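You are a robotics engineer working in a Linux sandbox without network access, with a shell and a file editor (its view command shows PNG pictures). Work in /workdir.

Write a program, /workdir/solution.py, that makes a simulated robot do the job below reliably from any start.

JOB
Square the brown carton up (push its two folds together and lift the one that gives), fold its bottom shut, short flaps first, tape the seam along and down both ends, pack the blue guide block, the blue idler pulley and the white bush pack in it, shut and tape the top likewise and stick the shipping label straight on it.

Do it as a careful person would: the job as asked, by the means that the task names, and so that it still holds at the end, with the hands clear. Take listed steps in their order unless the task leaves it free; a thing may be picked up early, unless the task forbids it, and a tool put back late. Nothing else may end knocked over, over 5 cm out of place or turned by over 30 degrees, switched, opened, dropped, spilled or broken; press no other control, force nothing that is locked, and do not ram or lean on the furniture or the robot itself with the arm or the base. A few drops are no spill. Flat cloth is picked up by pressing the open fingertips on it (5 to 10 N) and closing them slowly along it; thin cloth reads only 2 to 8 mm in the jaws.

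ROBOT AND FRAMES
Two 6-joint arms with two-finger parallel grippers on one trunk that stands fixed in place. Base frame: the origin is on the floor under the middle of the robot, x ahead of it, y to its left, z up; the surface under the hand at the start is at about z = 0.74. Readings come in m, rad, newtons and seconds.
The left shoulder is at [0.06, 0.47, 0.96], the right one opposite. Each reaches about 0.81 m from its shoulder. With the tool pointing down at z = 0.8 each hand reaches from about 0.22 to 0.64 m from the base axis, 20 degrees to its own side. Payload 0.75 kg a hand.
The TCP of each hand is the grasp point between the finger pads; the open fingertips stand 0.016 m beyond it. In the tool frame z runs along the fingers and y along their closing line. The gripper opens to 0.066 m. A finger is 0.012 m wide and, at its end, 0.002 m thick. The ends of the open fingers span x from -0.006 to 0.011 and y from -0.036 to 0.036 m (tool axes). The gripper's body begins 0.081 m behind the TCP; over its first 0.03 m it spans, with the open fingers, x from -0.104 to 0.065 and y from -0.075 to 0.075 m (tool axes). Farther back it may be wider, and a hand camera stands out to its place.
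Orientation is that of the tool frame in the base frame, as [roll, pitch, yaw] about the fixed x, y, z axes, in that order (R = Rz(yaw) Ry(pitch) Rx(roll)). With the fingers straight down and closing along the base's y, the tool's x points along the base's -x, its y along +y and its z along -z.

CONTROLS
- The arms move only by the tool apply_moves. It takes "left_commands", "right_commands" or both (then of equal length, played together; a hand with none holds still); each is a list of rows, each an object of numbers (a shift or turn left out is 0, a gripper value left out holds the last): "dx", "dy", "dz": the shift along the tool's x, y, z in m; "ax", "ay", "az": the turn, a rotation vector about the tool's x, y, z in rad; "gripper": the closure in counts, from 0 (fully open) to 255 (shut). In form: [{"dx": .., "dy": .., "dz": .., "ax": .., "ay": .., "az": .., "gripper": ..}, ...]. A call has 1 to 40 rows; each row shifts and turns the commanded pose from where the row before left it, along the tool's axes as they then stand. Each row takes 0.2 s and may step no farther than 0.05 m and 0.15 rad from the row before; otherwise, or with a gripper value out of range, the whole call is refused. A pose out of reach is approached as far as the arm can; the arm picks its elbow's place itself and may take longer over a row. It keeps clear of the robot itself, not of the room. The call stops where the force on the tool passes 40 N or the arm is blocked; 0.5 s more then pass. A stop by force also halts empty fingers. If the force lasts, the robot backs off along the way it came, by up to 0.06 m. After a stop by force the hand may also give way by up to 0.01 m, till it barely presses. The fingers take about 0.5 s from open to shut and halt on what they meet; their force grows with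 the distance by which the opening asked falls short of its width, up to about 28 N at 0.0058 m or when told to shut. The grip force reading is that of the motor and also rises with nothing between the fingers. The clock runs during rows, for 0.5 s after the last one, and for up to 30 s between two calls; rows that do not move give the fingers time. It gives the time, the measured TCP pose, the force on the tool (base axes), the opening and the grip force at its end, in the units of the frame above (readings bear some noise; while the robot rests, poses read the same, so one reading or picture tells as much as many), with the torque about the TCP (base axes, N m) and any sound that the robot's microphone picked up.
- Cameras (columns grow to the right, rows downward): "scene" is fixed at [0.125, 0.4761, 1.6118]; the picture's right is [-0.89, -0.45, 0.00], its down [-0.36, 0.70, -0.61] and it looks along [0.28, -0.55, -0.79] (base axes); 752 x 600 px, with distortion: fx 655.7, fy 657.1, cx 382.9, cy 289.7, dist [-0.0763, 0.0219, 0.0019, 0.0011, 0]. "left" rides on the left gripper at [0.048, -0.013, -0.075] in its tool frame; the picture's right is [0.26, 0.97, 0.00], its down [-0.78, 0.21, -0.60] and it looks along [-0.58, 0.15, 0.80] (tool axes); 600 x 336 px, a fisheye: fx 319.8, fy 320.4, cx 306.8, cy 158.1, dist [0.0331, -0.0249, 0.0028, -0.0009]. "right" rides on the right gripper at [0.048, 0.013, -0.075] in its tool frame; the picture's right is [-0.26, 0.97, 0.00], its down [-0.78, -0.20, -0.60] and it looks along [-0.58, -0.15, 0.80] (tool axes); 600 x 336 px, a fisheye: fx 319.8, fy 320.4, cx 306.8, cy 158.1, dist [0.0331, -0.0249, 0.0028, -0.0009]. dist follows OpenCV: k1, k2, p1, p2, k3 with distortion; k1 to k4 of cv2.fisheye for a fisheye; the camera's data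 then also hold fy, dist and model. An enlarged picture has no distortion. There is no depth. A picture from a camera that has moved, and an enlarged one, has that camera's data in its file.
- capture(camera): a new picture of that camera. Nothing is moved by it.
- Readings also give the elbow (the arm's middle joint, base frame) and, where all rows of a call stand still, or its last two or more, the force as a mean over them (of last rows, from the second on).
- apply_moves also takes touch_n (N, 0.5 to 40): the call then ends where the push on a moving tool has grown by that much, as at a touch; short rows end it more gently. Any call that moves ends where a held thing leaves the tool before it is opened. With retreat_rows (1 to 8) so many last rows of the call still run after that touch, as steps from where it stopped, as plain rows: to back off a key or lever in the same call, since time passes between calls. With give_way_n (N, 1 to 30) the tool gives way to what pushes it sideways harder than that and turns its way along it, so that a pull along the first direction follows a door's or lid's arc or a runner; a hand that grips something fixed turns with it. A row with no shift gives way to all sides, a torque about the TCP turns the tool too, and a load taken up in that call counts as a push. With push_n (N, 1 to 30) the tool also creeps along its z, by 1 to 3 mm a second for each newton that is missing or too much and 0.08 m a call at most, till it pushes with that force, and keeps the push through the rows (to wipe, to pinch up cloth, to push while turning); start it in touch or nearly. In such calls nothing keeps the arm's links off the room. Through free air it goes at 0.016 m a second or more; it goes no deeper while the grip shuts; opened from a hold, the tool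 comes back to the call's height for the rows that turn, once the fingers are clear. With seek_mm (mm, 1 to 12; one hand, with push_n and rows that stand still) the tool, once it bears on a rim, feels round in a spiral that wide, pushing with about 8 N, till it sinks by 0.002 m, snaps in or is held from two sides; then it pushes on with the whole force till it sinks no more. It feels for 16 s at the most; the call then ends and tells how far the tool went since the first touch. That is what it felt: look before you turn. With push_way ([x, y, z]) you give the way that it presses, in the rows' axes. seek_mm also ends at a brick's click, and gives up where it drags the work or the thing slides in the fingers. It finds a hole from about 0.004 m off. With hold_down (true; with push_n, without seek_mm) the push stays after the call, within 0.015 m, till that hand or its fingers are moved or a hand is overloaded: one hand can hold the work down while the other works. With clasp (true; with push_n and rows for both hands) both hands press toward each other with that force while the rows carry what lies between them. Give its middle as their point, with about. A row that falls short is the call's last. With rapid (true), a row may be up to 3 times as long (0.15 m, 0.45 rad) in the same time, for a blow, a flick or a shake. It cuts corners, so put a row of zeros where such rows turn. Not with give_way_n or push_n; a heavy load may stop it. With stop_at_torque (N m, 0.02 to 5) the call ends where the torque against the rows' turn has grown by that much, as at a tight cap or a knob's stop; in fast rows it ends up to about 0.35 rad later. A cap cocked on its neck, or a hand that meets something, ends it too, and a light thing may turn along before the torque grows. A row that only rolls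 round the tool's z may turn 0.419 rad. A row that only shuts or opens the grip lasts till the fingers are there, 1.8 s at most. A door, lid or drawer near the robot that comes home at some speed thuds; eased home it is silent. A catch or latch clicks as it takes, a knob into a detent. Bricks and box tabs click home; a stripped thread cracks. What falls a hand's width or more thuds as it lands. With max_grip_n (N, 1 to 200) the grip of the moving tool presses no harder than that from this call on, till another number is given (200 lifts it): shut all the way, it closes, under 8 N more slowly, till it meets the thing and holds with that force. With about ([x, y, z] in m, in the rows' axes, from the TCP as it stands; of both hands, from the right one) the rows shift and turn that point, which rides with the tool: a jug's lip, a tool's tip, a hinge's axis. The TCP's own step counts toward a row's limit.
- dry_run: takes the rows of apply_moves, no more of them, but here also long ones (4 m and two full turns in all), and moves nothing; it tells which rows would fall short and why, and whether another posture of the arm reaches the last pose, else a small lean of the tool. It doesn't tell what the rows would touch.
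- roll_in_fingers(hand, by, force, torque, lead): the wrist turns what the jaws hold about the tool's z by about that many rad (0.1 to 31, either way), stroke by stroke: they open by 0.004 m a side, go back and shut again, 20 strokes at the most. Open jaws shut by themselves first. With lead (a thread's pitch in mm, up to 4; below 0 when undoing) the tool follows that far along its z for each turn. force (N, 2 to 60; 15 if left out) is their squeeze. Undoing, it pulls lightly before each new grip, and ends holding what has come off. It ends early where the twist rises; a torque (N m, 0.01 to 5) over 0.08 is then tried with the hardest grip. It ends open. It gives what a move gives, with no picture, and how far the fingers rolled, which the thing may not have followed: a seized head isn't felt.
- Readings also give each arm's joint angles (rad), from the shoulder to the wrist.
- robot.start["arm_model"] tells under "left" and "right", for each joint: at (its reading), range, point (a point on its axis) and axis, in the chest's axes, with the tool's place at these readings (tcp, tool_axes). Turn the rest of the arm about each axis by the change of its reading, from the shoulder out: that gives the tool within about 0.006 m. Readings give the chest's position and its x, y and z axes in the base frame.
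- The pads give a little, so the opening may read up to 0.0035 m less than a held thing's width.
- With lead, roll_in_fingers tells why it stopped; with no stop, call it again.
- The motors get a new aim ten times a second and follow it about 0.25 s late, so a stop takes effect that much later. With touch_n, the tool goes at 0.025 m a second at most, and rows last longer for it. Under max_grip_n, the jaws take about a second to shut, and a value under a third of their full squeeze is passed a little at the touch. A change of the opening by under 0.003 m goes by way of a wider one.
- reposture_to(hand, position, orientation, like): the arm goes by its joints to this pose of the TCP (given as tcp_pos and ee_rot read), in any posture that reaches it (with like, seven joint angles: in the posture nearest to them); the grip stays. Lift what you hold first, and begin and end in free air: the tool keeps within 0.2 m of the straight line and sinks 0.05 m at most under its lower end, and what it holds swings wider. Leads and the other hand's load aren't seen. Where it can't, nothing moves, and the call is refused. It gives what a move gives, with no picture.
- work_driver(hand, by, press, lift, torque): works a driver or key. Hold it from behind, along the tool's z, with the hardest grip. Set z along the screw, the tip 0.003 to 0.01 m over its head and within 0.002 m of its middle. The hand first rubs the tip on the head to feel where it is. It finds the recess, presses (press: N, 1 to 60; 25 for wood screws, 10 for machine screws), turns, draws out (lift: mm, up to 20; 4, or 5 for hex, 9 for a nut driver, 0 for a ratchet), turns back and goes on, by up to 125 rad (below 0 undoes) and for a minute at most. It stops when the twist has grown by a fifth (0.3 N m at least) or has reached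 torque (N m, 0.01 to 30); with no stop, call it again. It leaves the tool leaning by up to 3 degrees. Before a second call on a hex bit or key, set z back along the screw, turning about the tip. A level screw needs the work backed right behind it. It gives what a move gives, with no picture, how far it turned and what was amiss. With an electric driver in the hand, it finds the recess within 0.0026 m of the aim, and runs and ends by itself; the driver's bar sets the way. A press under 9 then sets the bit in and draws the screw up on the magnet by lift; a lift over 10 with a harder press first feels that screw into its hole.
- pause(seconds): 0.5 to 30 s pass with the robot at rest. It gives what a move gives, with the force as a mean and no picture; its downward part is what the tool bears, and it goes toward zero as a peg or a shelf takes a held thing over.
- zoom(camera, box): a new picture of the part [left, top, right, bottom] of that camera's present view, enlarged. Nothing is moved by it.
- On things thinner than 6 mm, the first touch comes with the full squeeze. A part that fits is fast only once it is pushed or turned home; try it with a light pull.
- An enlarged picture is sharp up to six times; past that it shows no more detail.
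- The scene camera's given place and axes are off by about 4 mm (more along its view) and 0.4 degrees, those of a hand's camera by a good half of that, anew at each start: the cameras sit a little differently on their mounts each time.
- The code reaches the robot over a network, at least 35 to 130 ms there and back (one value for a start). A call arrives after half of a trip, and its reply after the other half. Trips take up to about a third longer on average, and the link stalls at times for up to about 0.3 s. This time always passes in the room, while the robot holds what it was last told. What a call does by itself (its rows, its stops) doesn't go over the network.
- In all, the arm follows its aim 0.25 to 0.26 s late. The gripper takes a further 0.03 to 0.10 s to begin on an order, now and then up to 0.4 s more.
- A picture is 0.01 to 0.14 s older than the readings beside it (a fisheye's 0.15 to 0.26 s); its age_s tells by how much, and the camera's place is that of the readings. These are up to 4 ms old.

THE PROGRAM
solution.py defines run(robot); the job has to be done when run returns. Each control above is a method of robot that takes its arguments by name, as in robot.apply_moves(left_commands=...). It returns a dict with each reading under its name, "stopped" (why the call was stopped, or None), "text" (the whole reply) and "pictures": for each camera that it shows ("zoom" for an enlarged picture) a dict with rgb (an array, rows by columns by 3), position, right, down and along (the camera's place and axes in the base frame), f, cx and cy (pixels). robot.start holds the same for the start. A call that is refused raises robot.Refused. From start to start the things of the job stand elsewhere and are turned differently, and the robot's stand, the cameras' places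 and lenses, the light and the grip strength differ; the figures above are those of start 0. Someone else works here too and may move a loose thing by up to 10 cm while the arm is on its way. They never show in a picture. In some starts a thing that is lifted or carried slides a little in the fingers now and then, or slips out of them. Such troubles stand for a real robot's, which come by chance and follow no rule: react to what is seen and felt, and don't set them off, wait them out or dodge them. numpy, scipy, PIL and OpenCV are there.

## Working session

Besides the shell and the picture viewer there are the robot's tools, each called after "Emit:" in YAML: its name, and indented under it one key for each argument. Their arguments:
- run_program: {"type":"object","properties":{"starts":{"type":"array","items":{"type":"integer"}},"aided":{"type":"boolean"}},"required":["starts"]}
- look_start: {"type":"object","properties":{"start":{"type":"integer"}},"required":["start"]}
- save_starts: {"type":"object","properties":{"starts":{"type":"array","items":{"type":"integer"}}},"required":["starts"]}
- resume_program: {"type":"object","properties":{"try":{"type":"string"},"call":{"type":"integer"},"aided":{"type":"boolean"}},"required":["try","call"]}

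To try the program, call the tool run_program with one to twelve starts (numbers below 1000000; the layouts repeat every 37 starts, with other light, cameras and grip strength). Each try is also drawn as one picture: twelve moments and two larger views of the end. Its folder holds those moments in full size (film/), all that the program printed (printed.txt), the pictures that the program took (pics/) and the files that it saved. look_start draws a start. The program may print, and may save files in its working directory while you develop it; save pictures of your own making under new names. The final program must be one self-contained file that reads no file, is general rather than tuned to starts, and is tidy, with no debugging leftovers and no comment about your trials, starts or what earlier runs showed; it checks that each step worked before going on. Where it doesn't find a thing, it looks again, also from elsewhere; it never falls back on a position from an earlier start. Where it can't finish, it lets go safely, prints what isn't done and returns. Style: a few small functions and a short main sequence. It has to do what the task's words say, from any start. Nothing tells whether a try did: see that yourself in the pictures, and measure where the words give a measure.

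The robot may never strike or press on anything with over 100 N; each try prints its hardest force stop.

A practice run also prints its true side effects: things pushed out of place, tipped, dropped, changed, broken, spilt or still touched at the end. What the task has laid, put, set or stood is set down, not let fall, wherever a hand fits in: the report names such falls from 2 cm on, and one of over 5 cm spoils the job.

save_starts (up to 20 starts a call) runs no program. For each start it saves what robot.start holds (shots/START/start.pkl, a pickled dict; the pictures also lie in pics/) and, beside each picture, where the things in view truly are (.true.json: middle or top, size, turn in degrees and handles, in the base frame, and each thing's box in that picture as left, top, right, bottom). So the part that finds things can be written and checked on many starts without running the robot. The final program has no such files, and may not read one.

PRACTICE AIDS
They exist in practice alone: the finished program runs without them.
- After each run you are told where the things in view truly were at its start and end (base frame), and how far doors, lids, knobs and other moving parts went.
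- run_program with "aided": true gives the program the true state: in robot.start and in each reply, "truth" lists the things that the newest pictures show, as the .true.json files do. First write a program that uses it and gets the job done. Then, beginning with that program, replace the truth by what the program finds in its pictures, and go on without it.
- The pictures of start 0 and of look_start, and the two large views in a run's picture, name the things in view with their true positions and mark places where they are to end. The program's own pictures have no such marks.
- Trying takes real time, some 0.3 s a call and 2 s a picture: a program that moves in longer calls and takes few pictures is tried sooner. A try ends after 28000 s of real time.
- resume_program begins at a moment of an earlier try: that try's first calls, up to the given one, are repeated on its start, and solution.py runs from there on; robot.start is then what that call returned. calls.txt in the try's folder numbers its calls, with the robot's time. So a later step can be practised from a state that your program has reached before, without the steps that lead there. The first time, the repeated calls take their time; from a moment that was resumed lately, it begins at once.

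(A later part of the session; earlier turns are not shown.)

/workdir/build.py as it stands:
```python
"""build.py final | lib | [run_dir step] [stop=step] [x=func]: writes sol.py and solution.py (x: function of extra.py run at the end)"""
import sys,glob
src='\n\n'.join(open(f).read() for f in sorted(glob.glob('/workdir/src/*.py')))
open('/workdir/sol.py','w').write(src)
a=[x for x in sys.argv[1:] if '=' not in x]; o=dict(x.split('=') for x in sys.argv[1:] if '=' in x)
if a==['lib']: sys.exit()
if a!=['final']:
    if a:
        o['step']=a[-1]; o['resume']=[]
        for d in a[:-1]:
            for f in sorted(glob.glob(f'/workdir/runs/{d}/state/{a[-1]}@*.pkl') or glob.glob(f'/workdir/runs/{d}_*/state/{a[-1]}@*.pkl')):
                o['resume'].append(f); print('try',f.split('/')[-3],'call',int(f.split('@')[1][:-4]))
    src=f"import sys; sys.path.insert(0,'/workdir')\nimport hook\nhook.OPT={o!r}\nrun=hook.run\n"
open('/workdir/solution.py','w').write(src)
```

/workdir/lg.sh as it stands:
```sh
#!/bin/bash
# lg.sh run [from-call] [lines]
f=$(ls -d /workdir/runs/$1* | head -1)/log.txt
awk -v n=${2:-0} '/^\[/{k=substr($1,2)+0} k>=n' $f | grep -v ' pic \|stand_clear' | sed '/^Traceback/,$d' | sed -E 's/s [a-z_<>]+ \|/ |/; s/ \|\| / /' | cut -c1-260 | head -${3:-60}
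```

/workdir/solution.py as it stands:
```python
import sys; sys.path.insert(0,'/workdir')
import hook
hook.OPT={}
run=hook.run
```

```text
truly, parts that move: brown carton back bottom flap turns from 90 (shut) to 0 (open) degrees: 0 at the start, 0 to 90.4 on the way, 90 at the end; brown carton back wall turns from 90 (shut) to 0 (open) degrees: 178 at the start, 45 to 178 on the way, 92.1 at the end; brown carton back top flap turns from 90 (shut) to 0 (open) degrees: 0 at the start, -1.1 to 90.4 on the way, 90.1 at the end; brown carton front bottom flap turns from 90 (shut) to 0 (open) degrees: 0 at the start, 0 to 90.3 on the way, 90 at the end; brown carton left bottom flap turns from 90 (shut) to 0 (open) degrees: 0 at the start, 0 to 149 on the way, 89.7 at the end; brown carton left wall turns from 90 (shut) to 0 (open) degrees: 2 at the start, 2 to 135 on the way, 87.9 at the end; brown carton front top flap turns from 90 (shut) to 0 (open) degrees: 0 at the start, -0.3 to 90.4 on the way, 90.3 at the end; brown carton left top flap turns from 90 (shut) to 0 (open) degrees: 0 at the start, 0 to 149.4 on the way, 91.1 at the end
  ! call 116 pick<clear_goods stopped in row 3 (left hand): the force on the tool passed its limit at 40 N {}
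DONE 1285s call 552 C? 399,-160,792 y37 up90 p0 w88

start 1050: the program ran to its end; ended at 1204 s after 493 calls; force stops 0; side effects: none; picture: runs/137_start1050/film.png
truly, at the start (base frame, m): brown carton middle [0.42, -0.065, 0.742], turned -90.0 degrees; blue guide block middle [0.345, 0.125, 0.754], turned -87.0 degrees; brown carton inside top [0.375, -0.065, 0.828], turned -90.0 degrees; blue idler pulley middle [0.286, 0.278, 0.753], turned -169.0 degrees; white bush pack middle [0.446, 0.267, 0.755], turned -21.0 degrees; shipping label middle [0.535, 0.17, 0.815], turned -90.0 degrees; brown carton left bottom flap middle [0.33, -0.03, 0.749], turned to 0.0 degrees (shut 90.0, open 0.0); brown carton front bottom flap middle [0.326, -0.065, 0.742], turned to 0.0 degrees (shut 90.0, open 0.0); brown carton left wall middle [0.42, -0.03, 0.749], turned to 2.0 degrees (shut 90.0, open 0.0); brown carton back bottom flap middle [0.326, -0.235, 0.752], turned to 0.0 degrees (shut 90.0, open 0.0); brown carton back wall middle [0.42, -0.235, 0.752], turned to 178.0 degrees (shut 90.0, open 0.0); brown carton left top flap middle [0.51, -0.03, 0.749], turned to 0.0 degrees (shut 90.0, open 0.0); brown carton front top flap middle [0.514, -0.065, 0.742], turned to 0.0 degrees (shut 90.0, open 0.0); label feeder middle [0.561, 0.17, 0.777], turned -90.0 degrees; brown carton back top flap middle [0.514, -0.235, 0.752], turned to 0.0 degrees (shut 90.0, open 0.0)
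truly, at the end (base frame, m): brown carton middle [0.464, -0.101, 0.792], turned -52.0 degrees; shipping label middle [0.428, -0.127, 0.845], turned -142.0 degrees; red tape gun middle [0.432, -0.487, 0.769], turned 10.0 degrees; brown carton right top flap middle [0.445, -0.218, 0.839], turned to 90.0 degrees (shut 90.0, open 0.0); brown carton right wall middle [0.472, -0.252, 0.792], turned to 88.8 degrees (shut 90.0, open 0.0); brown carton back top flap middle [0.363, -0.184, 0.843], turned to 90.0 degrees (shut 90.0, open 0.0); brown carton back wall middle [0.329, -0.211, 0.792], turned to 91.2 degrees (shut 90.0, open 0.0); brown carton front top flap middle [0.43, -0.128, 0.843], turned to 90.3 degrees (shut 90.0, open 0.0); brown carton left top flap middle [0.349, -0.094, 0.838], turned to 91.4 degrees (shut 90.0, open 0.0); brown carton left wall middle [0.321, -0.06, 0.792], turned to 88.8 degrees (shut 90.0, open 0.0)
truly, parts that move: brown carton left bottom flap turns from 90 (shut) to 0 (open) degrees: 0 at the start, 0 to 150 on the way, 89.8 at the end; brown carton front bottom flap turns from 90 (shut) to 0 (open) degrees: 0 at the start, 0 to 90.3 on the way, 90 at the end; brown carton left wall turns from 90 (shut) to 0 (open) degrees: 2 at the start, 2 to 135 on the way, 88.8 at the end; brown carton back bottom flap turns from 90 (shut) to 0 (open) degrees: 0 at the start, 0 to 90.4 on the way, 90 at the end; brown carton back wall turns from 90 (shut) to 0 (open) degrees: 178 at the start, 45 to 178 on the way, 91.2 at the end; brown carton left top flap turns from 90 (shut) to 0 (open) degrees: 0 at the start, 0 to 149.9 on the way, 91.4 at the end; brown carton front top flap turns from 90 (shut) to 0 (open) degrees: 0 at the start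, -0.3 to 90.4 on the way, 90.3 at the end; brown carton back top flap turns from 90 (shut) to 0 (open) degrees: 0 at the start, -0.1 to 90.3 on the way, 90 at the end
DONE 1204s call 493 C 396,-156,792 y38 up90 p-0 w89 bt90 ft90 lt91 rt90

start 1012: the program ran to its end; ended at 1393 s after 589 calls; force stops 0; side effects: none; picture: runs/137_start1012/film.png
truly, at the start (base frame, m): brown carton middle [0.354, -0.172, 0.742], turned 7.0 degrees; blue guide block middle [0.335, 0.077, 0.754], turned 50.0 degrees; brown carton inside top [0.359, -0.217, 0.828], turned 7.0 degrees; blue idler pulley middle [0.42, 0.301, 0.753], turned 165.0 degrees; white bush pack middle [0.368, 0.185, 0.755], turned 169.0 degrees; shipping label middle [0.546, 0.1, 0.815], turned -70.0 degrees; brown carton left wall middle [0.319, -0.176, 0.749], turned to 2.0 degrees (shut 90.0, open 0.0); brown carton left top flap middle [0.309, -0.087, 0.749], turned to 0.0 degrees (shut 90.0, open 0.0); brown carton front top flap middle [0.343, -0.079, 0.742], turned to 0.0 degrees (shut 90.0, open 0.0); brown carton left bottom flap middle [0.33, -0.266, 0.749], turned to 0.0 degrees (shut 90.0, open 0.0); brown carton front bottom flap middle [0.365, -0.265, 0.742], turned to 0.0 degrees (shut 90.0, open 0.0); brown carton back wall middle [0.523, -0.152, 0.752], turned to 178.0 degrees (shut 90.0, open 0.0); brown carton back top flap middle [0.512, -0.059, 0.752], turned to 0.0 degrees (shut 90.0, open 0.0); brown carton back bottom flap middle [0.534, -0.245, 0.752], turned to 0.0 degrees (shut 90.0, open 0.0); label feeder middle [0.571, 0.109, 0.777], turned -70.0 degrees; red tape gun middle [0.413, -0.453, 0.769], turned 17.0 degrees
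truly, at the end (base frame, m): brown carton middle [0.464, -0.102, 0.792], turned -53.0 degrees; shipping label middle [0.42, -0.135, 0.845], turned -144.0 degrees; red tape gun middle [0.414, -0.452, 0.769], turned 17.0 degrees; brown carton right top flap middle [0.443, -0.219, 0.839], turned to 90.0 degrees (shut 90.0, open 0.0); brown carton back top flap middle [0.362, -0.184, 0.843], turned to 90.1 degrees (shut 90.0, open 0.0); brown carton right wall middle [0.469, -0.253, 0.792], turned to 88.8 degrees (shut 90.0, open 0.0); brown carton back wall middle [0.328, -0.21, 0.792], turned to 91.2 degrees (shut 90.0, open 0.0); brown carton front top flap middle [0.429, -0.128, 0.843], turned to 90.3 degrees (shut 90.0, open 0.0); brown carton left top flap middle [0.349, -0.093, 0.838], turned to 91.7 degrees (shut 90.0, open 0.0); brown carton front bottom flap middle [0.429, -0.128, 0.742], turned to 90.0 degrees (shut 90.0, open 0.0); brown carton left wall middle [0.322, -0.059, 0.792], turned to 88.8 degrees (shut 90.0, open 0.0)
truly, parts that move: brown carton left wall turns from 90 (shut) to 0 (open) degrees: 2 at the start, 2 to 134.6 on the way, 88.8 at the end; brown carton left top flap turns from 90 (shut) to 0 (open) degrees: 0 at the start, 0 to 150.4 on the way, 91.7 at the end; brown carton front top flap turns from 90 (shut) to 0 (open) degrees: 0 at the start, -0.3 to 90.4 on the way, 90.3 at the end; brown carton left bottom flap turns from 90 (shut) to 0 (open) degrees: 0 at the start, 0 to 150.2 on the way, 89.7 at the end; brown carton front bottom flap turns from 90 (shut) to 0 (open) degrees: 0 at the start, 0 to 90.3 on the way, 90 at the end; brown carton back wall turns from 90 (shut) to 0 (open) degrees: 178 at the start, 45.4 to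 178 on the way, 91.2 at the end; brown carton back top flap turns from 90 (shut) to 0 (open) degrees: 0 at the start, -0.9 to 90.3 on the way, 90.1 at the end; brown carton back bottom flap turns from 90 (shut) to 0 (open) degrees: 0 at the start, 0 to 90.5 on the way, 90 at the end
  ! call 284 lay_gun<put_gun stopped in row 21 (right hand): the held thing left the tool {'heard': 'thud'}
DONE 1393s call 589 C 396,-156,792 y37 up90 p0 w89 bt90 fb90 ft90 lt91 rt90

start 1058: the program ran to its end; ended at 1316 s after 535 calls; force stops 0; side effects: none; picture: runs/137_start1058/film.png
truly, at the start (base frame, m): brown carton middle [0.483, -0.27, 0.742], turned -101.0 degrees; blue guide block middle [0.423, -0.068, 0.754], turned -90.0 degrees; brown carton inside top [0.439, -0.262, 0.828], turned -101.0 degrees; blue idler pulley middle [0.286, -0.126, 0.753], turned -55.0 degrees; white bush pack middle [0.298, 0.075, 0.755], turned -11.0 degrees; shipping label middle [0.504, 0.071, 0.815], turned -92.0 degrees; brown carton back wall middle [0.451, -0.437, 0.752], turned to 178.0 degrees (shut 90.0, open 0.0); brown carton front bottom flap middle [0.391, -0.252, 0.742], turned to 0.0 degrees (shut 90.0, open 0.0); brown carton back bottom flap middle [0.359, -0.419, 0.752], turned to 0.0 degrees (shut 90.0, open 0.0); brown carton left wall middle [0.49, -0.236, 0.749], turned to 2.0 degrees (shut 90.0, open 0.0); brown carton left bottom flap middle [0.402, -0.218, 0.749], turned to 0.0 degrees (shut 90.0, open 0.0); brown carton front top flap middle [0.575, -0.288, 0.742], turned to 0.0 degrees (shut 90.0, open 0.0); brown carton back top flap middle [0.543, -0.455, 0.752], turned to 0.0 degrees (shut 90.0, open 0.0); brown carton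 left top flap middle [0.578, -0.253, 0.749], turned to 0.0 degrees (shut 90.0, open 0.0); leaflet middle [0.723, -0.323, 0.873], turned -105.0 degrees; red tape gun middle [0.382, -0.686, 0.769], turned 28.0 degrees
truly, at the end (base frame, m): brown carton middle [0.454, -0.109, 0.792], turned -52.0 degrees; shipping label middle [0.417, -0.135, 0.845], turned -141.0 degrees; red tape gun middle [0.379, -0.685, 0.769], turned 35.0 degrees; brown carton right wall middle [0.462, -0.26, 0.792], turned to 88.4 degrees (shut 90.0, open 0.0); brown carton right top flap middle [0.435, -0.227, 0.836], turned to 94.7 degrees (shut 90.0, open 0.0); brown carton back wall middle [0.32, -0.219, 0.792], turned to 91.6 degrees (shut 90.0, open 0.0)
truly, parts that move: brown carton back wall turns from 90 (shut) to 0 (open) degrees: 178 at the start, 45 to 178 on the way, 91.6 at the end; brown carton front bottom flap turns from 90 (shut) to 0 (open) degrees: 0 at the start, 0 to 90.4 on the way, 90 at the end; brown carton back bottom flap turns from 90 (shut) to 0 (open) degrees: 0 at the start, 0 to 90.5 on the way, 90 at the end; brown carton left wall turns from 90 (shut) to 0 (open) degrees: 2 at the start, 2 to 135 on the way, 88.4 at the end; brown carton left bottom flap turns from 90 (shut) to 0 (open) degrees: 0 at the start, 0 to 150.7 on the way, 89.8 at the end; brown carton front top flap turns from 90 (shut) to 0 (open) degrees: 0 at the start, -0.5 to 90.4 on the way, 90.4 at the end; brown carton back top flap turns from 90 (shut) to 0 (open) degrees: 0 at the start, -2.1 to 90.4 on the way, 90.1 at the end; brown carton left top flap turns from 90 (shut) to 0 (open) degrees: 0 at the start, 0 to 150.5 on the way, 92.2 at the end
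DONE 1316s call 535 C 387,-164,792 y38 up90 p0 w88 rt94

start 1048: the program ran to its end; ended at 1250 s after 515 calls; force stops 0; side effects: none; picture: runs/137_start1048/film.png
truly, at the start (base frame, m): brown carton middle [0.419, -0.089, 0.742], turned -67.0 degrees; blue guide block middle [0.339, 0.104, 0.754], turned -111.0 degrees; brown carton inside top [0.378, -0.107, 0.828], turned -67.0 degrees; blue idler pulley middle [0.307, 0.222, 0.753], turned -176.0 degrees; white bush pack middle [0.421, 0.218, 0.755], turned 84.0 degrees; shipping label middle [0.609, 0.112, 0.815], turned -72.0 degrees; brown carton left bottom flap middle [0.323, -0.092, 0.749], turned to 0.0 degrees (shut 90.0, open 0.0); brown carton front bottom flap middle [0.333, -0.126, 0.742], turned to 0.0 degrees (shut 90.0, open 0.0); brown carton left wall middle [0.405, -0.057, 0.749], turned to 2.0 degrees (shut 90.0, open 0.0); brown carton left top flap middle [0.488, -0.022, 0.749], turned to 0.0 degrees (shut 90.0, open 0.0); brown carton back bottom flap middle [0.399, -0.282, 0.752], turned to 0.0 degrees (shut 90.0, open 0.0); brown carton front top flap middle [0.506, -0.053, 0.742], turned to 0.0 degrees (shut 90.0, open 0.0); brown carton back wall middle [0.486, -0.246, 0.752], turned to 178.0 degrees (shut 90.0, open 0.0); brown carton back top flap middle [0.572, -0.209, 0.752], turned to 0.0 degrees (shut 90.0, open 0.0); label feeder middle [0.634, 0.12, 0.777], turned -72.0 degrees
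truly, at the end (base frame, m): brown carton middle [0.45, -0.106, 0.792], turned -52.0 degrees; shipping label middle [0.417, -0.136, 0.845], turned -143.0 degrees; red tape gun middle [0.456, -0.499, 0.769], turned 29.0 degrees; brown carton right top flap middle [0.431, -0.225, 0.837], turned to 93.0 degrees (shut 90.0, open 0.0); brown carton right wall middle [0.459, -0.258, 0.792], turned to 87.8 degrees (shut 90.0, open 0.0); brown carton back top flap middle [0.351, -0.192, 0.843], turned to 90.1 degrees (shut 90.0, open 0.0); brown carton back wall middle [0.317, -0.219, 0.792], turned to 92.2 degrees (shut 90.0, open 0.0); brown carton front top flap middle [0.416, -0.133, 0.843], turned to 90.3 degrees (shut 90.0, open 0.0); brown carton left top flap middle [0.336, -0.1, 0.839], turned to 90.8 degrees (shut 90.0, open 0.0)
truly, parts that move: brown carton left bottom flap turns from 90 (shut) to 0 (open) degrees: 0 at the start, 0 to 149.5 on the way, 89.8 at the end; brown carton front bottom flap turns from 90 (shut) to 0 (open) degrees: 0 at the start, 0 to 90.3 on the way, 90 at the end; brown carton left wall turns from 90 (shut) to 0 (open) degrees: 2 at the start, 2 to 135 on the way, 87.8 at the end; brown carton left top flap turns from 90 (shut) to 0 (open) degrees: 0 at the start, 0 to 149.3 on the way, 90.8 at the end; brown carton back bottom flap turns from 90 (shut) to 0 (open) degrees: 0 at the start, 0 to 90.4 on the way, 90 at the end; brown carton front top flap turns from 90 (shut) to 0 (open) degrees: 0 at the start, -0.3 to 90.3 on the way, 90.3 at the end; brown carton back wall turns from 90 (shut) to 0 (open) degrees: 178 at the start, 45 to 178 on the way, 92.2 at the end; brown carton back top flap turns from 90 (shut) to 0 (open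) degrees: 0 at the start, -0.2 to 90.4 on the way, 90.1 at the end
DONE 1250s call 515 C 384,-162,792 y38 up90 p0 w88 bt90 ft90 lt90 rt93

start 1038: the program ran to its end; ended at 1246 s after 526 calls; force stops 0; side effects: none; picture: runs/137_start1038/film.png
truly, at the start (base frame, m): brown carton middle [0.467, -0.154, 0.742], turned -82.0 degrees; blue guide block middle [0.414, 0.124, 0.754], turned -44.0 degrees; brown carton inside top [0.423, -0.161, 0.828], turned -82.0 degrees; blue idler pulley middle [0.547, 0.26, 0.753], turned 0.0 degrees; white bush pack middle [0.551, 0.092, 0.755], turned 87.0 degrees; shipping label middle [0.646, 0.09, 0.815], turned -75.0 degrees; brown carton front bottom flap middle [0.374, -0.168, 0.742], turned to 0.0 degrees (shut 90.0, open 0.0); brown carton left bottom flap middle [0.373, -0.133, 0.749], turned to 0.0 degrees (shut 90.0, open 0.0); brown carton back bottom flap middle [0.399, -0.336, 0.752], turned to 0.0 degrees (shut 90.0, open 0.0); brown carton left wall middle [0.462, -0.12, 0.749], turned to 2.0 degrees (shut 90.0, open 0.0); brown carton back wall middle [0.492, -0.322, 0.752], turned to 178.0 degrees (shut 90.0, open 0.0); brown carton left top flap middle [0.551, -0.107, 0.749], turned to 0.0 degrees (shut 90.0, open 0.0); brown carton front top flap middle [0.56, -0.141, 0.742], turned to 0.0 degrees (shut 90.0, open 0.0); brown carton back top flap middle [0.585, -0.309, 0.752], turned to 0.0 degrees (shut 90.0, open 0.0); label feeder middle [0.671, 0.097, 0.777], turned -75.0 degrees
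truly, at the end (base frame, m): brown carton middle [0.463, -0.103, 0.792], turned -52.0 degrees; shipping label middle [0.428, -0.133, 0.845], turned -143.0 degrees; red tape gun middle [0.631, -0.542, 0.769], turned 5.0 degrees; brown carton right wall middle [0.47, -0.254, 0.792], turned to 88.7 degrees (shut 90.0, open 0.0); brown carton right top flap middle [0.443, -0.22, 0.839], turned to 90.3 degrees (shut 90.0, open 0.0); brown carton back top flap middle [0.362, -0.186, 0.843], turned to 90.0 degrees (shut 90.0, open 0.0); brown carton back wall middle [0.328, -0.212, 0.792], turned to 91.3 degrees (shut 90.0, open 0.0); brown carton front top flap middle [0.428, -0.129, 0.843], turned to 90.3 degrees (shut 90.0, open 0.0)
truly, parts that move: brown carton front bottom flap turns from 90 (shut) to 0 (open) degrees: 0 at the start, 0 to 90.3 on the way, 90 at the end; brown carton left bottom flap turns from 90 (shut) to 0 (open) degrees: 0 at the start, 0 to 149.6 on the way, 89.8 at the end; brown carton back bottom flap turns from 90 (shut) to 0 (open) degrees: 0 at the start, 0 to 90.5 on the way, 90 at the end; brown carton left wall turns from 90 (shut) to 0 (open) degrees: 2 at the start, 2 to 135 on the way, 88.7 at the end; brown carton back wall turns from 90 (shut) to 0 (open) degrees: 178 at the start, 45 to 178 on the way, 91.3 at the end; brown carton left top flap turns from 90 (shut) to 0 (open) degrees: 0 at the start, 0 to 150.6 on the way, 91.8 at the end; brown carton front top flap turns from 90 (shut) to 0 (open) degrees: 0 at the start, -0.7 to 90.4 on the way, 90.3 at the end; brown carton back top flap turns from 90 (shut) to 0 (open) degrees: 0 at the start, -1.2 to 90.3 on the way, 90 at the end
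DONE 1246s call 526 C 396,-158,792 y38 up90 p0 w89 bt90 ft90 rt90
```

```bash
cd /workdir; rm -rf tmp/src_137; cp -r src tmp/src_137; grep -v " pic \|see.*/90" runs/137_start170/log.txt | grep -B9 -A6 "^RETRY" | cut -c1-190; for a in "137_start1073 73" "137_start1095 110"; do echo; ./lg.sh $a 30 | grep -v "see.*/90" | uniq | head -13 | cut -c1-100; done; python3 tmp/ends.py 137
```

```text
    see guide block28/0 419,-72 y0.0 m0.91 ERR -4,-4 y0.0
    see guide block28/0 419,-72 y0.0 m0.91 ERR -4,-4 y0.0
[101] 184s hover_and_look<pick | l 276,-72,863 e -1,0,-4 f -2,6,0 o66 || C 467,-354,747 y-11 up-0 p0 w2
    see guide block28/0 415,-72 y0.0 m0.88 ERR -8,-4 y0.0
[104] 188s pick<clear_goods | l 364,-70,870 e 2,1,-3 f -3,7,-0 o66 || C 467,-354,747 y-11 up-0 p-0 w2
[105] 189s pick<clear_goods | l 369,-69,779 e 0,3,-0 f -1,-0,2 o66 || C 467,-354,747 y-11 up-0 p-0 w2
[106] 190s settle<pick | l 370,-70,778 e 1,2,-2 f -3,8,1 o66 || C 467,-354,747 y-11 up-0 p-0 w2
[107] 191s settle<pick | l 370,-71,776 e 1,0,-4 f -2,8,2 o66 || C 467,-354,747 y-11 up-0 p-0 w2
[108] 192s pick<clear_goods | l 383,-74,745 e -1,-2,-3 f -4,8,2 o66 || C 467,-354,747 y-11 up-0 p-0 w2
RETRY step 2 call 108: the left hand cannot reach [ 0.384 -0.072  0.871]
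    make_room:1282<clear_goods:1126<pick:1070<move_:90<move:435<order:328
[109] 198s fold_up<let_go | l 328,470,1051 e -2,-0,1 f 3,-0,1 o66 || C 467,-353,747 y-11 up-0 p-0 w2
[110] 200s stand_clear<views_of | l 265,640,1050 e -2,-3,0 f -2,-1,-1 o66 || C 467,-353,747 y-11 up-0 p-0 w2
    see guide block28/0 419,-75 y1.5 m0.90 ERR -4,-4 y-0.5
    see guide block28/0 419,-75 y1.5 m0.90 ERR -4,-4 y-0.5
[113] 209s hover_and_look<pick | l 309,-53,868 e 2,-0,-2 f -2,5,0 o66 || C 467,-354,747 y-11 up-0 p0 w2

    see guide block28/0 425,127 y-34.0 m0.85 ERR -3,-1 y2.0
[74] 136 | l 334,189,866 e 0,-0,-1 f 0,-1,2 o66 C 420,-150,747 y-0 up-0 p-0 w2
    see guide block28/0 427,126 y-35.5 m0.91 ERR -1,-2 y0.5
[77] 139 | l 410,138,872 e 1,0,-1 f -1,2,0 o66 C 420,-150,747 y0 up-0 p-0 w2
[78] 141 | l 415,135,778 e 0,1,-1 f 1,0,1 o66 C 420,-150,747 y0 up-0 p-0 w2
  ! call 79 pick<clear_goods stopped in row 3 (left hand): the force on the tool passed its limit at
[79] 142 | l 432,120,761 e 0,0,0 f -1,0,4 o66 C 420,-150,747 y0 up-0 p-0 w2
[80] 144 | l 411,139,876 e 1,1,2 f -0,-0,-1 o66 C 420,-150,747 y0 up-0 p-0 w2
    see guide block28/0 389,197 y-41.0 m0.85 ERR -4,-0 y0.0
    see guide block28/0 390,197 y-40.5 m0.85 ERR -3,0 y0.5
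[84] 152 | l 351,231,882 e -1,1,-6 f 1,0,2 o66 C 420,-150,745 y0 up0 p1 w2
    see guide block28/0 394,193 y-41.0 m0.94 ERR 1,-4 y0.0
[87] 155 | l 394,195,874 e 0,2,-4 f -2,3,-0 o66 C 420,-150,745 y0 up0 p1 w2

[110] 193 | l 333,-41,873 e -0,0,-1 f -1,4,1 o66 C 467,-354,747 y-11 up-0 p0 w2
    see guide block28/0 480,-102 y-3.0 m0.88 ERR -3,-1 y0.0
[113] 197 | l 428,-80,871 e -0,1,-3 f -3,6,-1 o66 C 467,-354,747 y-11 up-0 p0 w2
[114] 198 | l 433,-86,779 e -2,1,-2 f -2,6,1 o66 C 467,-354,747 y-11 up-0 p-0 w2
[115] 199 | l 435,-87,778 e 0,-0,-4 f -3,6,1 o66 C 467,-354,747 y-11 up-0 p-0 w2
  ! call 116 pick<clear_goods stopped in row 3 (left hand): the force on the tool passed its limit a
[116] 200 | l 445,-99,760 e 0,0,0 f 0,-2,2 o66 C 467,-354,747 y-11 up-0 p-0 w2
[117] 203 | l 446,-98,870 e -3,2,-6 f 0,0,-4 o54 <block -29,3,26 t9> C 467,-354,747 y-11 up-0 p-0 w2
[118] 212 | l 471,240,871 e -0,-0,1 f -2,2,0 o54 <block -20,-0,23 t18> C 467,-353,747 y-11 up-0 p-0 
[119] 214 | l 471,237,756 e -0,-3,6 f -5,2,13 o51 <block -25,-1,14 t1> C 467,-353,747 y-11 up-0 p-0 
[120] 217 | l 488,238,869 e -1,-2,-5 f -0,-0,-2 o66 C 467,-353,747 y-11 up-0 p-0 w2
    see guide block28/0 439,237 y-178.5 m0.89 ERR -3,-1 y-0.5
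    see idler pulley26/0 281,-127 y51.5 m0.87 ERR -5,-1 y-73.5
```

View /workdir/tmp/a.png

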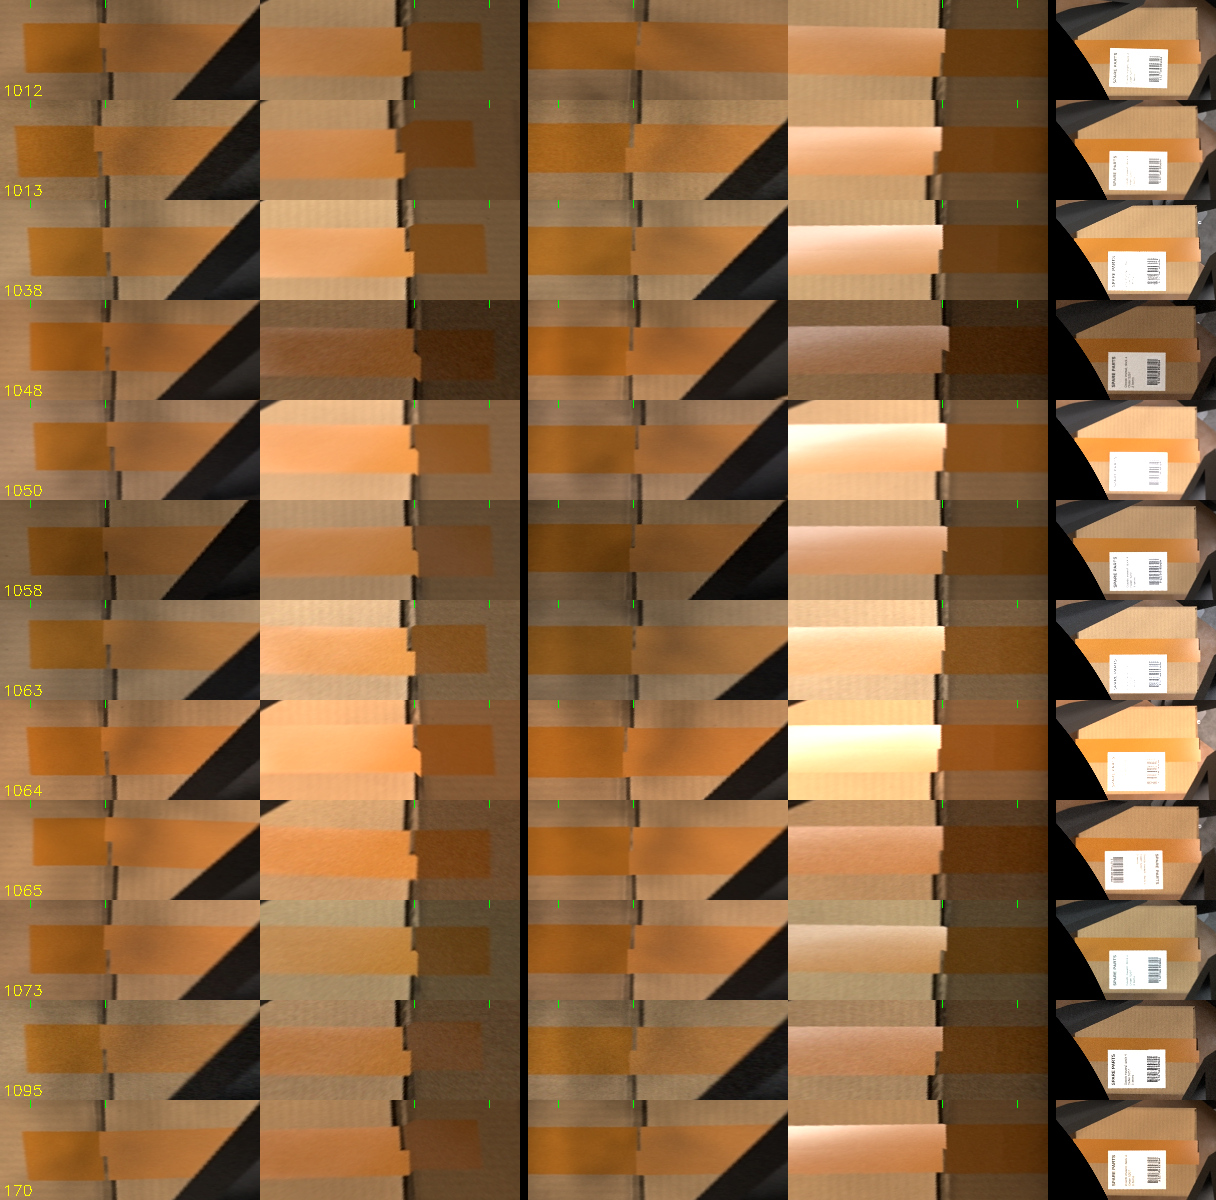

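```bash
cd /workdir && diff -r src tmp/src_137 && echo same; python3 build.py final && wc solution.py && python3 -m pyflakes solution.py 2>&1 | head; cp solution.py tmp/final_138.py; grep -n "open(\|pickle\|truth\|import " solution.py | head -30
```

```text
same
 1942 11233 92641 solution.py
python3.13: No module named pyflakes
7:import contextlib
8:import itertools
9:import re
10:from typing import NamedTuple
12:import cv2
13:import numpy as np
14:from scipy.ndimage import map_coordinates
15:from scipy.optimize import least_squares
16:from scipy.spatial import ConvexHull
17:from scipy.spatial.transform import Rotation
```

Emit:
run_program:
  starts: [178,179,180,181,182,183,184,185,186,187,188,189]

```text
start 178: the program ran to its end; ended at 1182 s after 501 calls; force stops 0; side effects: none; picture: runs/138_start178/film.png
truly, at the start (base frame, m): brown carton middle [0.423, -0.138, 0.742], turned -106.0 degrees; blue guide block middle [0.348, 0.309, 0.754], turned 80.0 degrees; brown carton inside top [0.38, -0.126, 0.828], turned -106.0 degrees; blue idler pulley middle [0.406, 0.065, 0.753], turned 160.0 degrees; white bush pack middle [0.43, 0.149, 0.755], turned 168.0 degrees; shipping label middle [0.584, 0.081, 0.815], turned -99.0 degrees; brown carton left bottom flap middle [0.347, -0.079, 0.749], turned to 0.0 degrees (shut 90.0, open 0.0); brown carton front bottom flap middle [0.333, -0.112, 0.742], turned to 0.0 degrees (shut 90.0, open 0.0); brown carton left wall middle [0.433, -0.105, 0.749], turned to 2.0 degrees (shut 90.0, open 0.0); brown carton back bottom flap middle [0.285, -0.275, 0.752], turned to 0.0 degrees (shut 90.0, open 0.0); brown carton back wall middle [0.375, -0.302, 0.752], turned to 178.0 degrees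 (shut 90.0, open 0.0); brown carton left top flap middle [0.519, -0.13, 0.749], turned to 0.0 degrees (shut 90.0, open 0.0); brown carton front top flap middle [0.513, -0.165, 0.742], turned to 0.0 degrees (shut 90.0, open 0.0); brown carton back top flap middle [0.465, -0.328, 0.752], turned to 0.0 degrees (shut 90.0, open 0.0); label feeder middle [0.609, 0.077, 0.777], turned -99.0 degrees
truly, at the end (base frame, m): brown carton middle [0.464, -0.103, 0.792], turned -51.0 degrees; shipping label middle [0.435, -0.131, 0.845], turned -141.0 degrees; brown carton right top flap middle [0.446, -0.222, 0.835], turned to 95.9 degrees (shut 90.0, open 0.0); brown carton back top flap middle [0.366, -0.189, 0.843], turned to 90.1 degrees (shut 90.0, open 0.0); brown carton back wall middle [0.332, -0.216, 0.792], turned to 92.1 degrees (shut 90.0, open 0.0); brown carton right wall middle [0.474, -0.255, 0.792], turned to 87.9 degrees (shut 90.0, open 0.0); red tape gun middle [0.541, -0.515, 0.769], turned 27.0 degrees; brown carton front top flap middle [0.43, -0.13, 0.843], turned to 90.3 degrees (shut 90.0, open 0.0); brown carton left top flap middle [0.35, -0.097, 0.838], turned to 91.5 degrees (shut 90.0, open 0.0)
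truly, parts that move: brown carton left bottom flap turns from 90 (shut) to 0 (open) degrees: 0 at the start, 0 to 149.7 on the way, 89.7 at the end; brown carton front bottom flap turns from 90 (shut) to 0 (open) degrees: 0 at the start, 0 to 90.3 on the way, 90 at the end; brown carton left wall turns from 90 (shut) to 0 (open) degrees: 2 at the start, 2 to 135 on the way, 87.9 at the end; brown carton back bottom flap turns from 90 (shut) to 0 (open) degrees: 0 at the start, 0 to 90.4 on the way, 90 at the end; brown carton back wall turns from 90 (shut) to 0 (open) degrees: 178 at the start, 45 to 178 on the way, 92.1 at the end; brown carton left top flap turns from 90 (shut) to 0 (open) degrees: 0 at the start, 0 to 150 on the way, 91.5 at the end; brown carton front top flap turns from 90 (shut) to 0 (open) degrees: 0 at the start, -0.6 to 90.4 on the way, 90.3 at the end; brown carton back top flap turns from 90 (shut) to 0 (open) degrees: 0 at the start, -1.3 to 90.4 on the way, 90.1 at the end

start 179: the program ran to its end; ended at 1231 s after 516 calls; force stops 0; side effects: none; picture: runs/138_start179/film.png
truly, at the start (base frame, m): brown carton middle [0.42, -0.165, 0.742], turned -90.0 degrees; blue guide block middle [0.417, 0.183, 0.754], turned -180.0 degrees; brown carton inside top [0.375, -0.165, 0.828], turned -90.0 degrees; blue idler pulley middle [0.447, -0.001, 0.753], turned 103.0 degrees; white bush pack middle [0.337, 0.174, 0.755], turned 126.0 degrees; shipping label middle [0.535, 0.07, 0.815], turned -90.0 degrees; label feeder middle [0.561, 0.07, 0.777], turned -90.0 degrees; brown carton left bottom flap middle [0.33, -0.13, 0.749], turned to 0.0 degrees (shut 90.0, open 0.0); brown carton front bottom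 flap middle [0.326, -0.165, 0.742], turned to 0.0 degrees (shut 90.0, open 0.0); brown carton left wall middle [0.42, -0.13, 0.749], turned to 2.0 degrees (shut 90.0, open 0.0); brown carton back bottom flap middle [0.326, -0.335, 0.752], turned to 0.0 degrees (shut 90.0, open 0.0); brown carton left top flap middle [0.51, -0.13, 0.749], turned to 0.0 degrees (shut 90.0, open 0.0); brown carton front top flap middle [0.514, -0.165, 0.742], turned to 0.0 degrees (shut 90.0, open 0.0); brown carton back wall middle [0.42, -0.335, 0.752], turned to 178.0 degrees (shut 90.0, open 0.0); brown carton back top flap middle [0.514, -0.335, 0.752], turned to 0.0 degrees (shut 90.0, open 0.0)
truly, at the end (base frame, m): brown carton middle [0.467, -0.108, 0.792], turned -54.0 degrees; shipping label middle [0.432, -0.136, 0.845], turned -141.0 degrees; red tape gun middle [0.437, -0.586, 0.769], turned 10.0 degrees; brown carton right top flap middle [0.444, -0.226, 0.836], turned to 93.8 degrees (shut 90.0, open 0.0); brown carton back top flap middle [0.365, -0.19, 0.843], turned to 90.1 degrees (shut 90.0, open 0.0); brown carton right wall middle [0.471, -0.26, 0.792], turned to 87.8 degrees (shut 90.0, open 0.0); brown carton back wall middle [0.331, -0.215, 0.792], turned to 92.2 degrees (shut 90.0, open 0.0); brown carton front top flap middle [0.432, -0.133, 0.843], turned to 90.3 degrees (shut 90.0, open 0.0); brown carton left top flap middle [0.353, -0.097, 0.838], turned to 91.7 degrees (shut 90.0, open 0.0)
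truly, parts that move: brown carton left bottom flap turns from 90 (shut) to 0 (open) degrees: 0 at the start, 0 to 149.1 on the way, 89.7 at the end; brown carton front bottom flap turns from 90 (shut) to 0 (open) degrees: 0 at the start, 0 to 90.3 on the way, 90 at the end; brown carton left wall turns from 90 (shut) to 0 (open) degrees: 2 at the start, 2 to 135 on the way, 87.8 at the end; brown carton back bottom flap turns from 90 (shut) to 0 (open) degrees: 0 at the start, 0 to 90.4 on the way, 90 at the end; brown carton left top flap turns from 90 (shut) to 0 (open) degrees: 0 at the start, 0 to 150.4 on the way, 91.7 at the end; brown carton front top flap turns from 90 (shut) to 0 (open) degrees: 0 at the start, -0.2 to 90.3 on the way, 90.3 at the end; brown carton back wall turns from 90 (shut) to 0 (open) degrees: 178 at the start, 45 to 178 on the way, 92.2 at the end; brown carton back top flap turns from 90 (shut) to 0 (open) degrees: 0 at the start, -1.5 to 90.4 on the way, 90.1 at the end

start 180: the program ran to its end; ended at 1322 s after 533 calls; force stops 0; side effects: none; picture: runs/138_start180/film.png
truly, at the start (base frame, m): blue guide block middle [0.37, 0.022, 0.754], turned -171.0 degrees; brown carton inside top [0.475, -0.165, 0.828], turned -90.0 degrees; blue idler pulley middle [0.392, 0.155, 0.753], turned -173.0 degrees; white bush pack middle [0.544, 0.018, 0.755], turned 31.0 degrees; shipping label middle [0.635, 0.07, 0.815], turned -90.0 degrees; brown carton back bottom flap middle [0.426, -0.335, 0.752], turned to 0.0 degrees (shut 90.0, open 0.0); brown carton right bottom flap middle [0.43, -0.37, 0.745], turned to -0.0 degrees (shut 90.0, open 0.0); brown carton front bottom flap middle [0.426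, -0.165, 0.742], turned to 0.0 degrees (shut 90.0, open 0.0); brown carton back wall middle [0.52, -0.335, 0.752], turned to 178.0 degrees (shut 90.0, open 0.0); brown carton left bottom flap middle [0.43, -0.13, 0.749], turned to 0.0 degrees (shut 90.0, open 0.0); brown carton right wall middle [0.52, -0.37, 0.745], turned to 2.0 degrees (shut 90.0, open 0.0); brown carton left wall middle [0.52, -0.13, 0.749], turned to 2.0 degrees (shut 90.0, open 0.0); brown carton back top flap middle [0.614, -0.335, 0.752], turned to 0.0 degrees (shut 90.0, open 0.0); brown carton right top flap middle [0.61, -0.37, 0.745], turned to -0.0 degrees (shut 90.0, open 0.0); brown carton front top flap middle [0.614, -0.165, 0.742], turned to 0.0 degrees (shut 90.0, open 0.0); brown carton left top flap middle [0.61, -0.13, 0.749], turned to 0.0 degrees (shut 90.0, open 0.0)
truly, at the end (base frame, m): brown carton middle [0.461, -0.103, 0.792], turned -52.0 degrees; shipping label middle [0.427, -0.132, 0.845], turned -142.0 degrees; brown carton right top flap middle [0.442, -0.221, 0.836], turned to 93.7 degrees (shut 90.0, open 0.0); brown carton back top flap middle [0.361, -0.187, 0.843], turned to 90.1 degrees (shut 90.0, open 0.0); brown carton back wall middle [0.327, -0.213, 0.792], turned to 91.4 degrees (shut 90.0, open 0.0); brown carton right wall middle [0.469, -0.254, 0.792], turned to 88.6 degrees (shut 90.0, open 0.0); red tape gun middle [0.533, -0.584, 0.769], turned 10.0 degrees; brown carton front top flap middle [0.427, -0.13, 0.843], turned to 90.4 degrees (shut 90.0, open 0.0); brown carton left top flap middle [0.346, -0.096, 0.837], turned to 93.2 degrees (shut 90.0, open 0.0)
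truly, parts that move: brown carton back bottom flap turns from 90 (shut) to 0 (open) degrees: 0 at the start, 0 to 90.6 on the way, 90 at the end; brown carton right bottom flap turns from 90 (shut) to 0 (open) degrees: -0 at the start, -0 to 156.6 on the way, 89.8 at the end; brown carton front bottom flap turns from 90 (shut) to 0 (open) degrees: 0 at the start, -0.1 to 90.4 on the way, 90 at the end; brown carton back wall turns from 90 (shut) to 0 (open) degrees: 178 at the start, 45 to 178 on the way, 91.4 at the end; brown carton left bottom flap turns from 90 (shut) to 0 (open) degrees: 0 at the start, 0 to 150.3 on the way, 89.8 at the end; brown carton right wall turns from 90 (shut) to 0 (open) degrees: 2 at the start, 2 to 135 on the way, 88.6 at the end; brown carton left wall turns from 90 (shut) to 0 (open) degrees: 2 at the start, 2 to 135 on the way, 88.6 at the end; brown carton back top flap turns from 90 (shut) to 0 (open) degrees: 0 at the start, -1.2 to 90.4 on the way, 90.1 at the end

start 181: the program ran to its end; ended at 1303 s after 555 calls; force stops 0; side effects: none; picture: runs/138_start181/film.png
truly, at the start (base frame, m): brown carton middle [0.496, -0.207, 0.742], turned -66.0 degrees; blue guide block middle [0.444, 0.055, 0.754], turned -121.0 degrees; brown carton inside top [0.456, -0.225, 0.828], turned -66.0 degrees; blue idler pulley middle [0.322, 0.146, 0.753], turned 158.0 degrees; white bush pack middle [0.461, 0.2, 0.755], turned 119.0 degrees; shipping label middle [0.591, 0.133, 0.815], turned -130.0 degrees; brown carton left bottom flap middle [0.4, -0.212, 0.749], turned to 0.0 degrees (shut 90.0, open 0.0); brown carton front bottom flap middle [0.411, -0.246, 0.742], turned to 0.0 degrees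 (shut 90.0, open 0.0); brown carton left wall middle [0.482, -0.175, 0.749], turned to 2.0 degrees (shut 90.0, open 0.0); brown carton left top flap middle [0.564, -0.138, 0.749], turned to 0.0 degrees (shut 90.0, open 0.0); brown carton back bottom flap middle [0.48, -0.401, 0.752], turned to 0.0 degrees (shut 90.0, open 0.0); brown carton front top flap middle [0.582, -0.169, 0.742], turned to 0.0 degrees (shut 90.0, open 0.0); label feeder middle [0.611, 0.117, 0.777], turned -130.0 degrees; brown carton back wall middle [0.566, -0.362, 0.752], turned to 178.0 degrees (shut 90.0, open 0.0); brown carton back top flap middle [0.652, -0.324, 0.752], turned to 0.0 degrees (shut 90.0, open 0.0)
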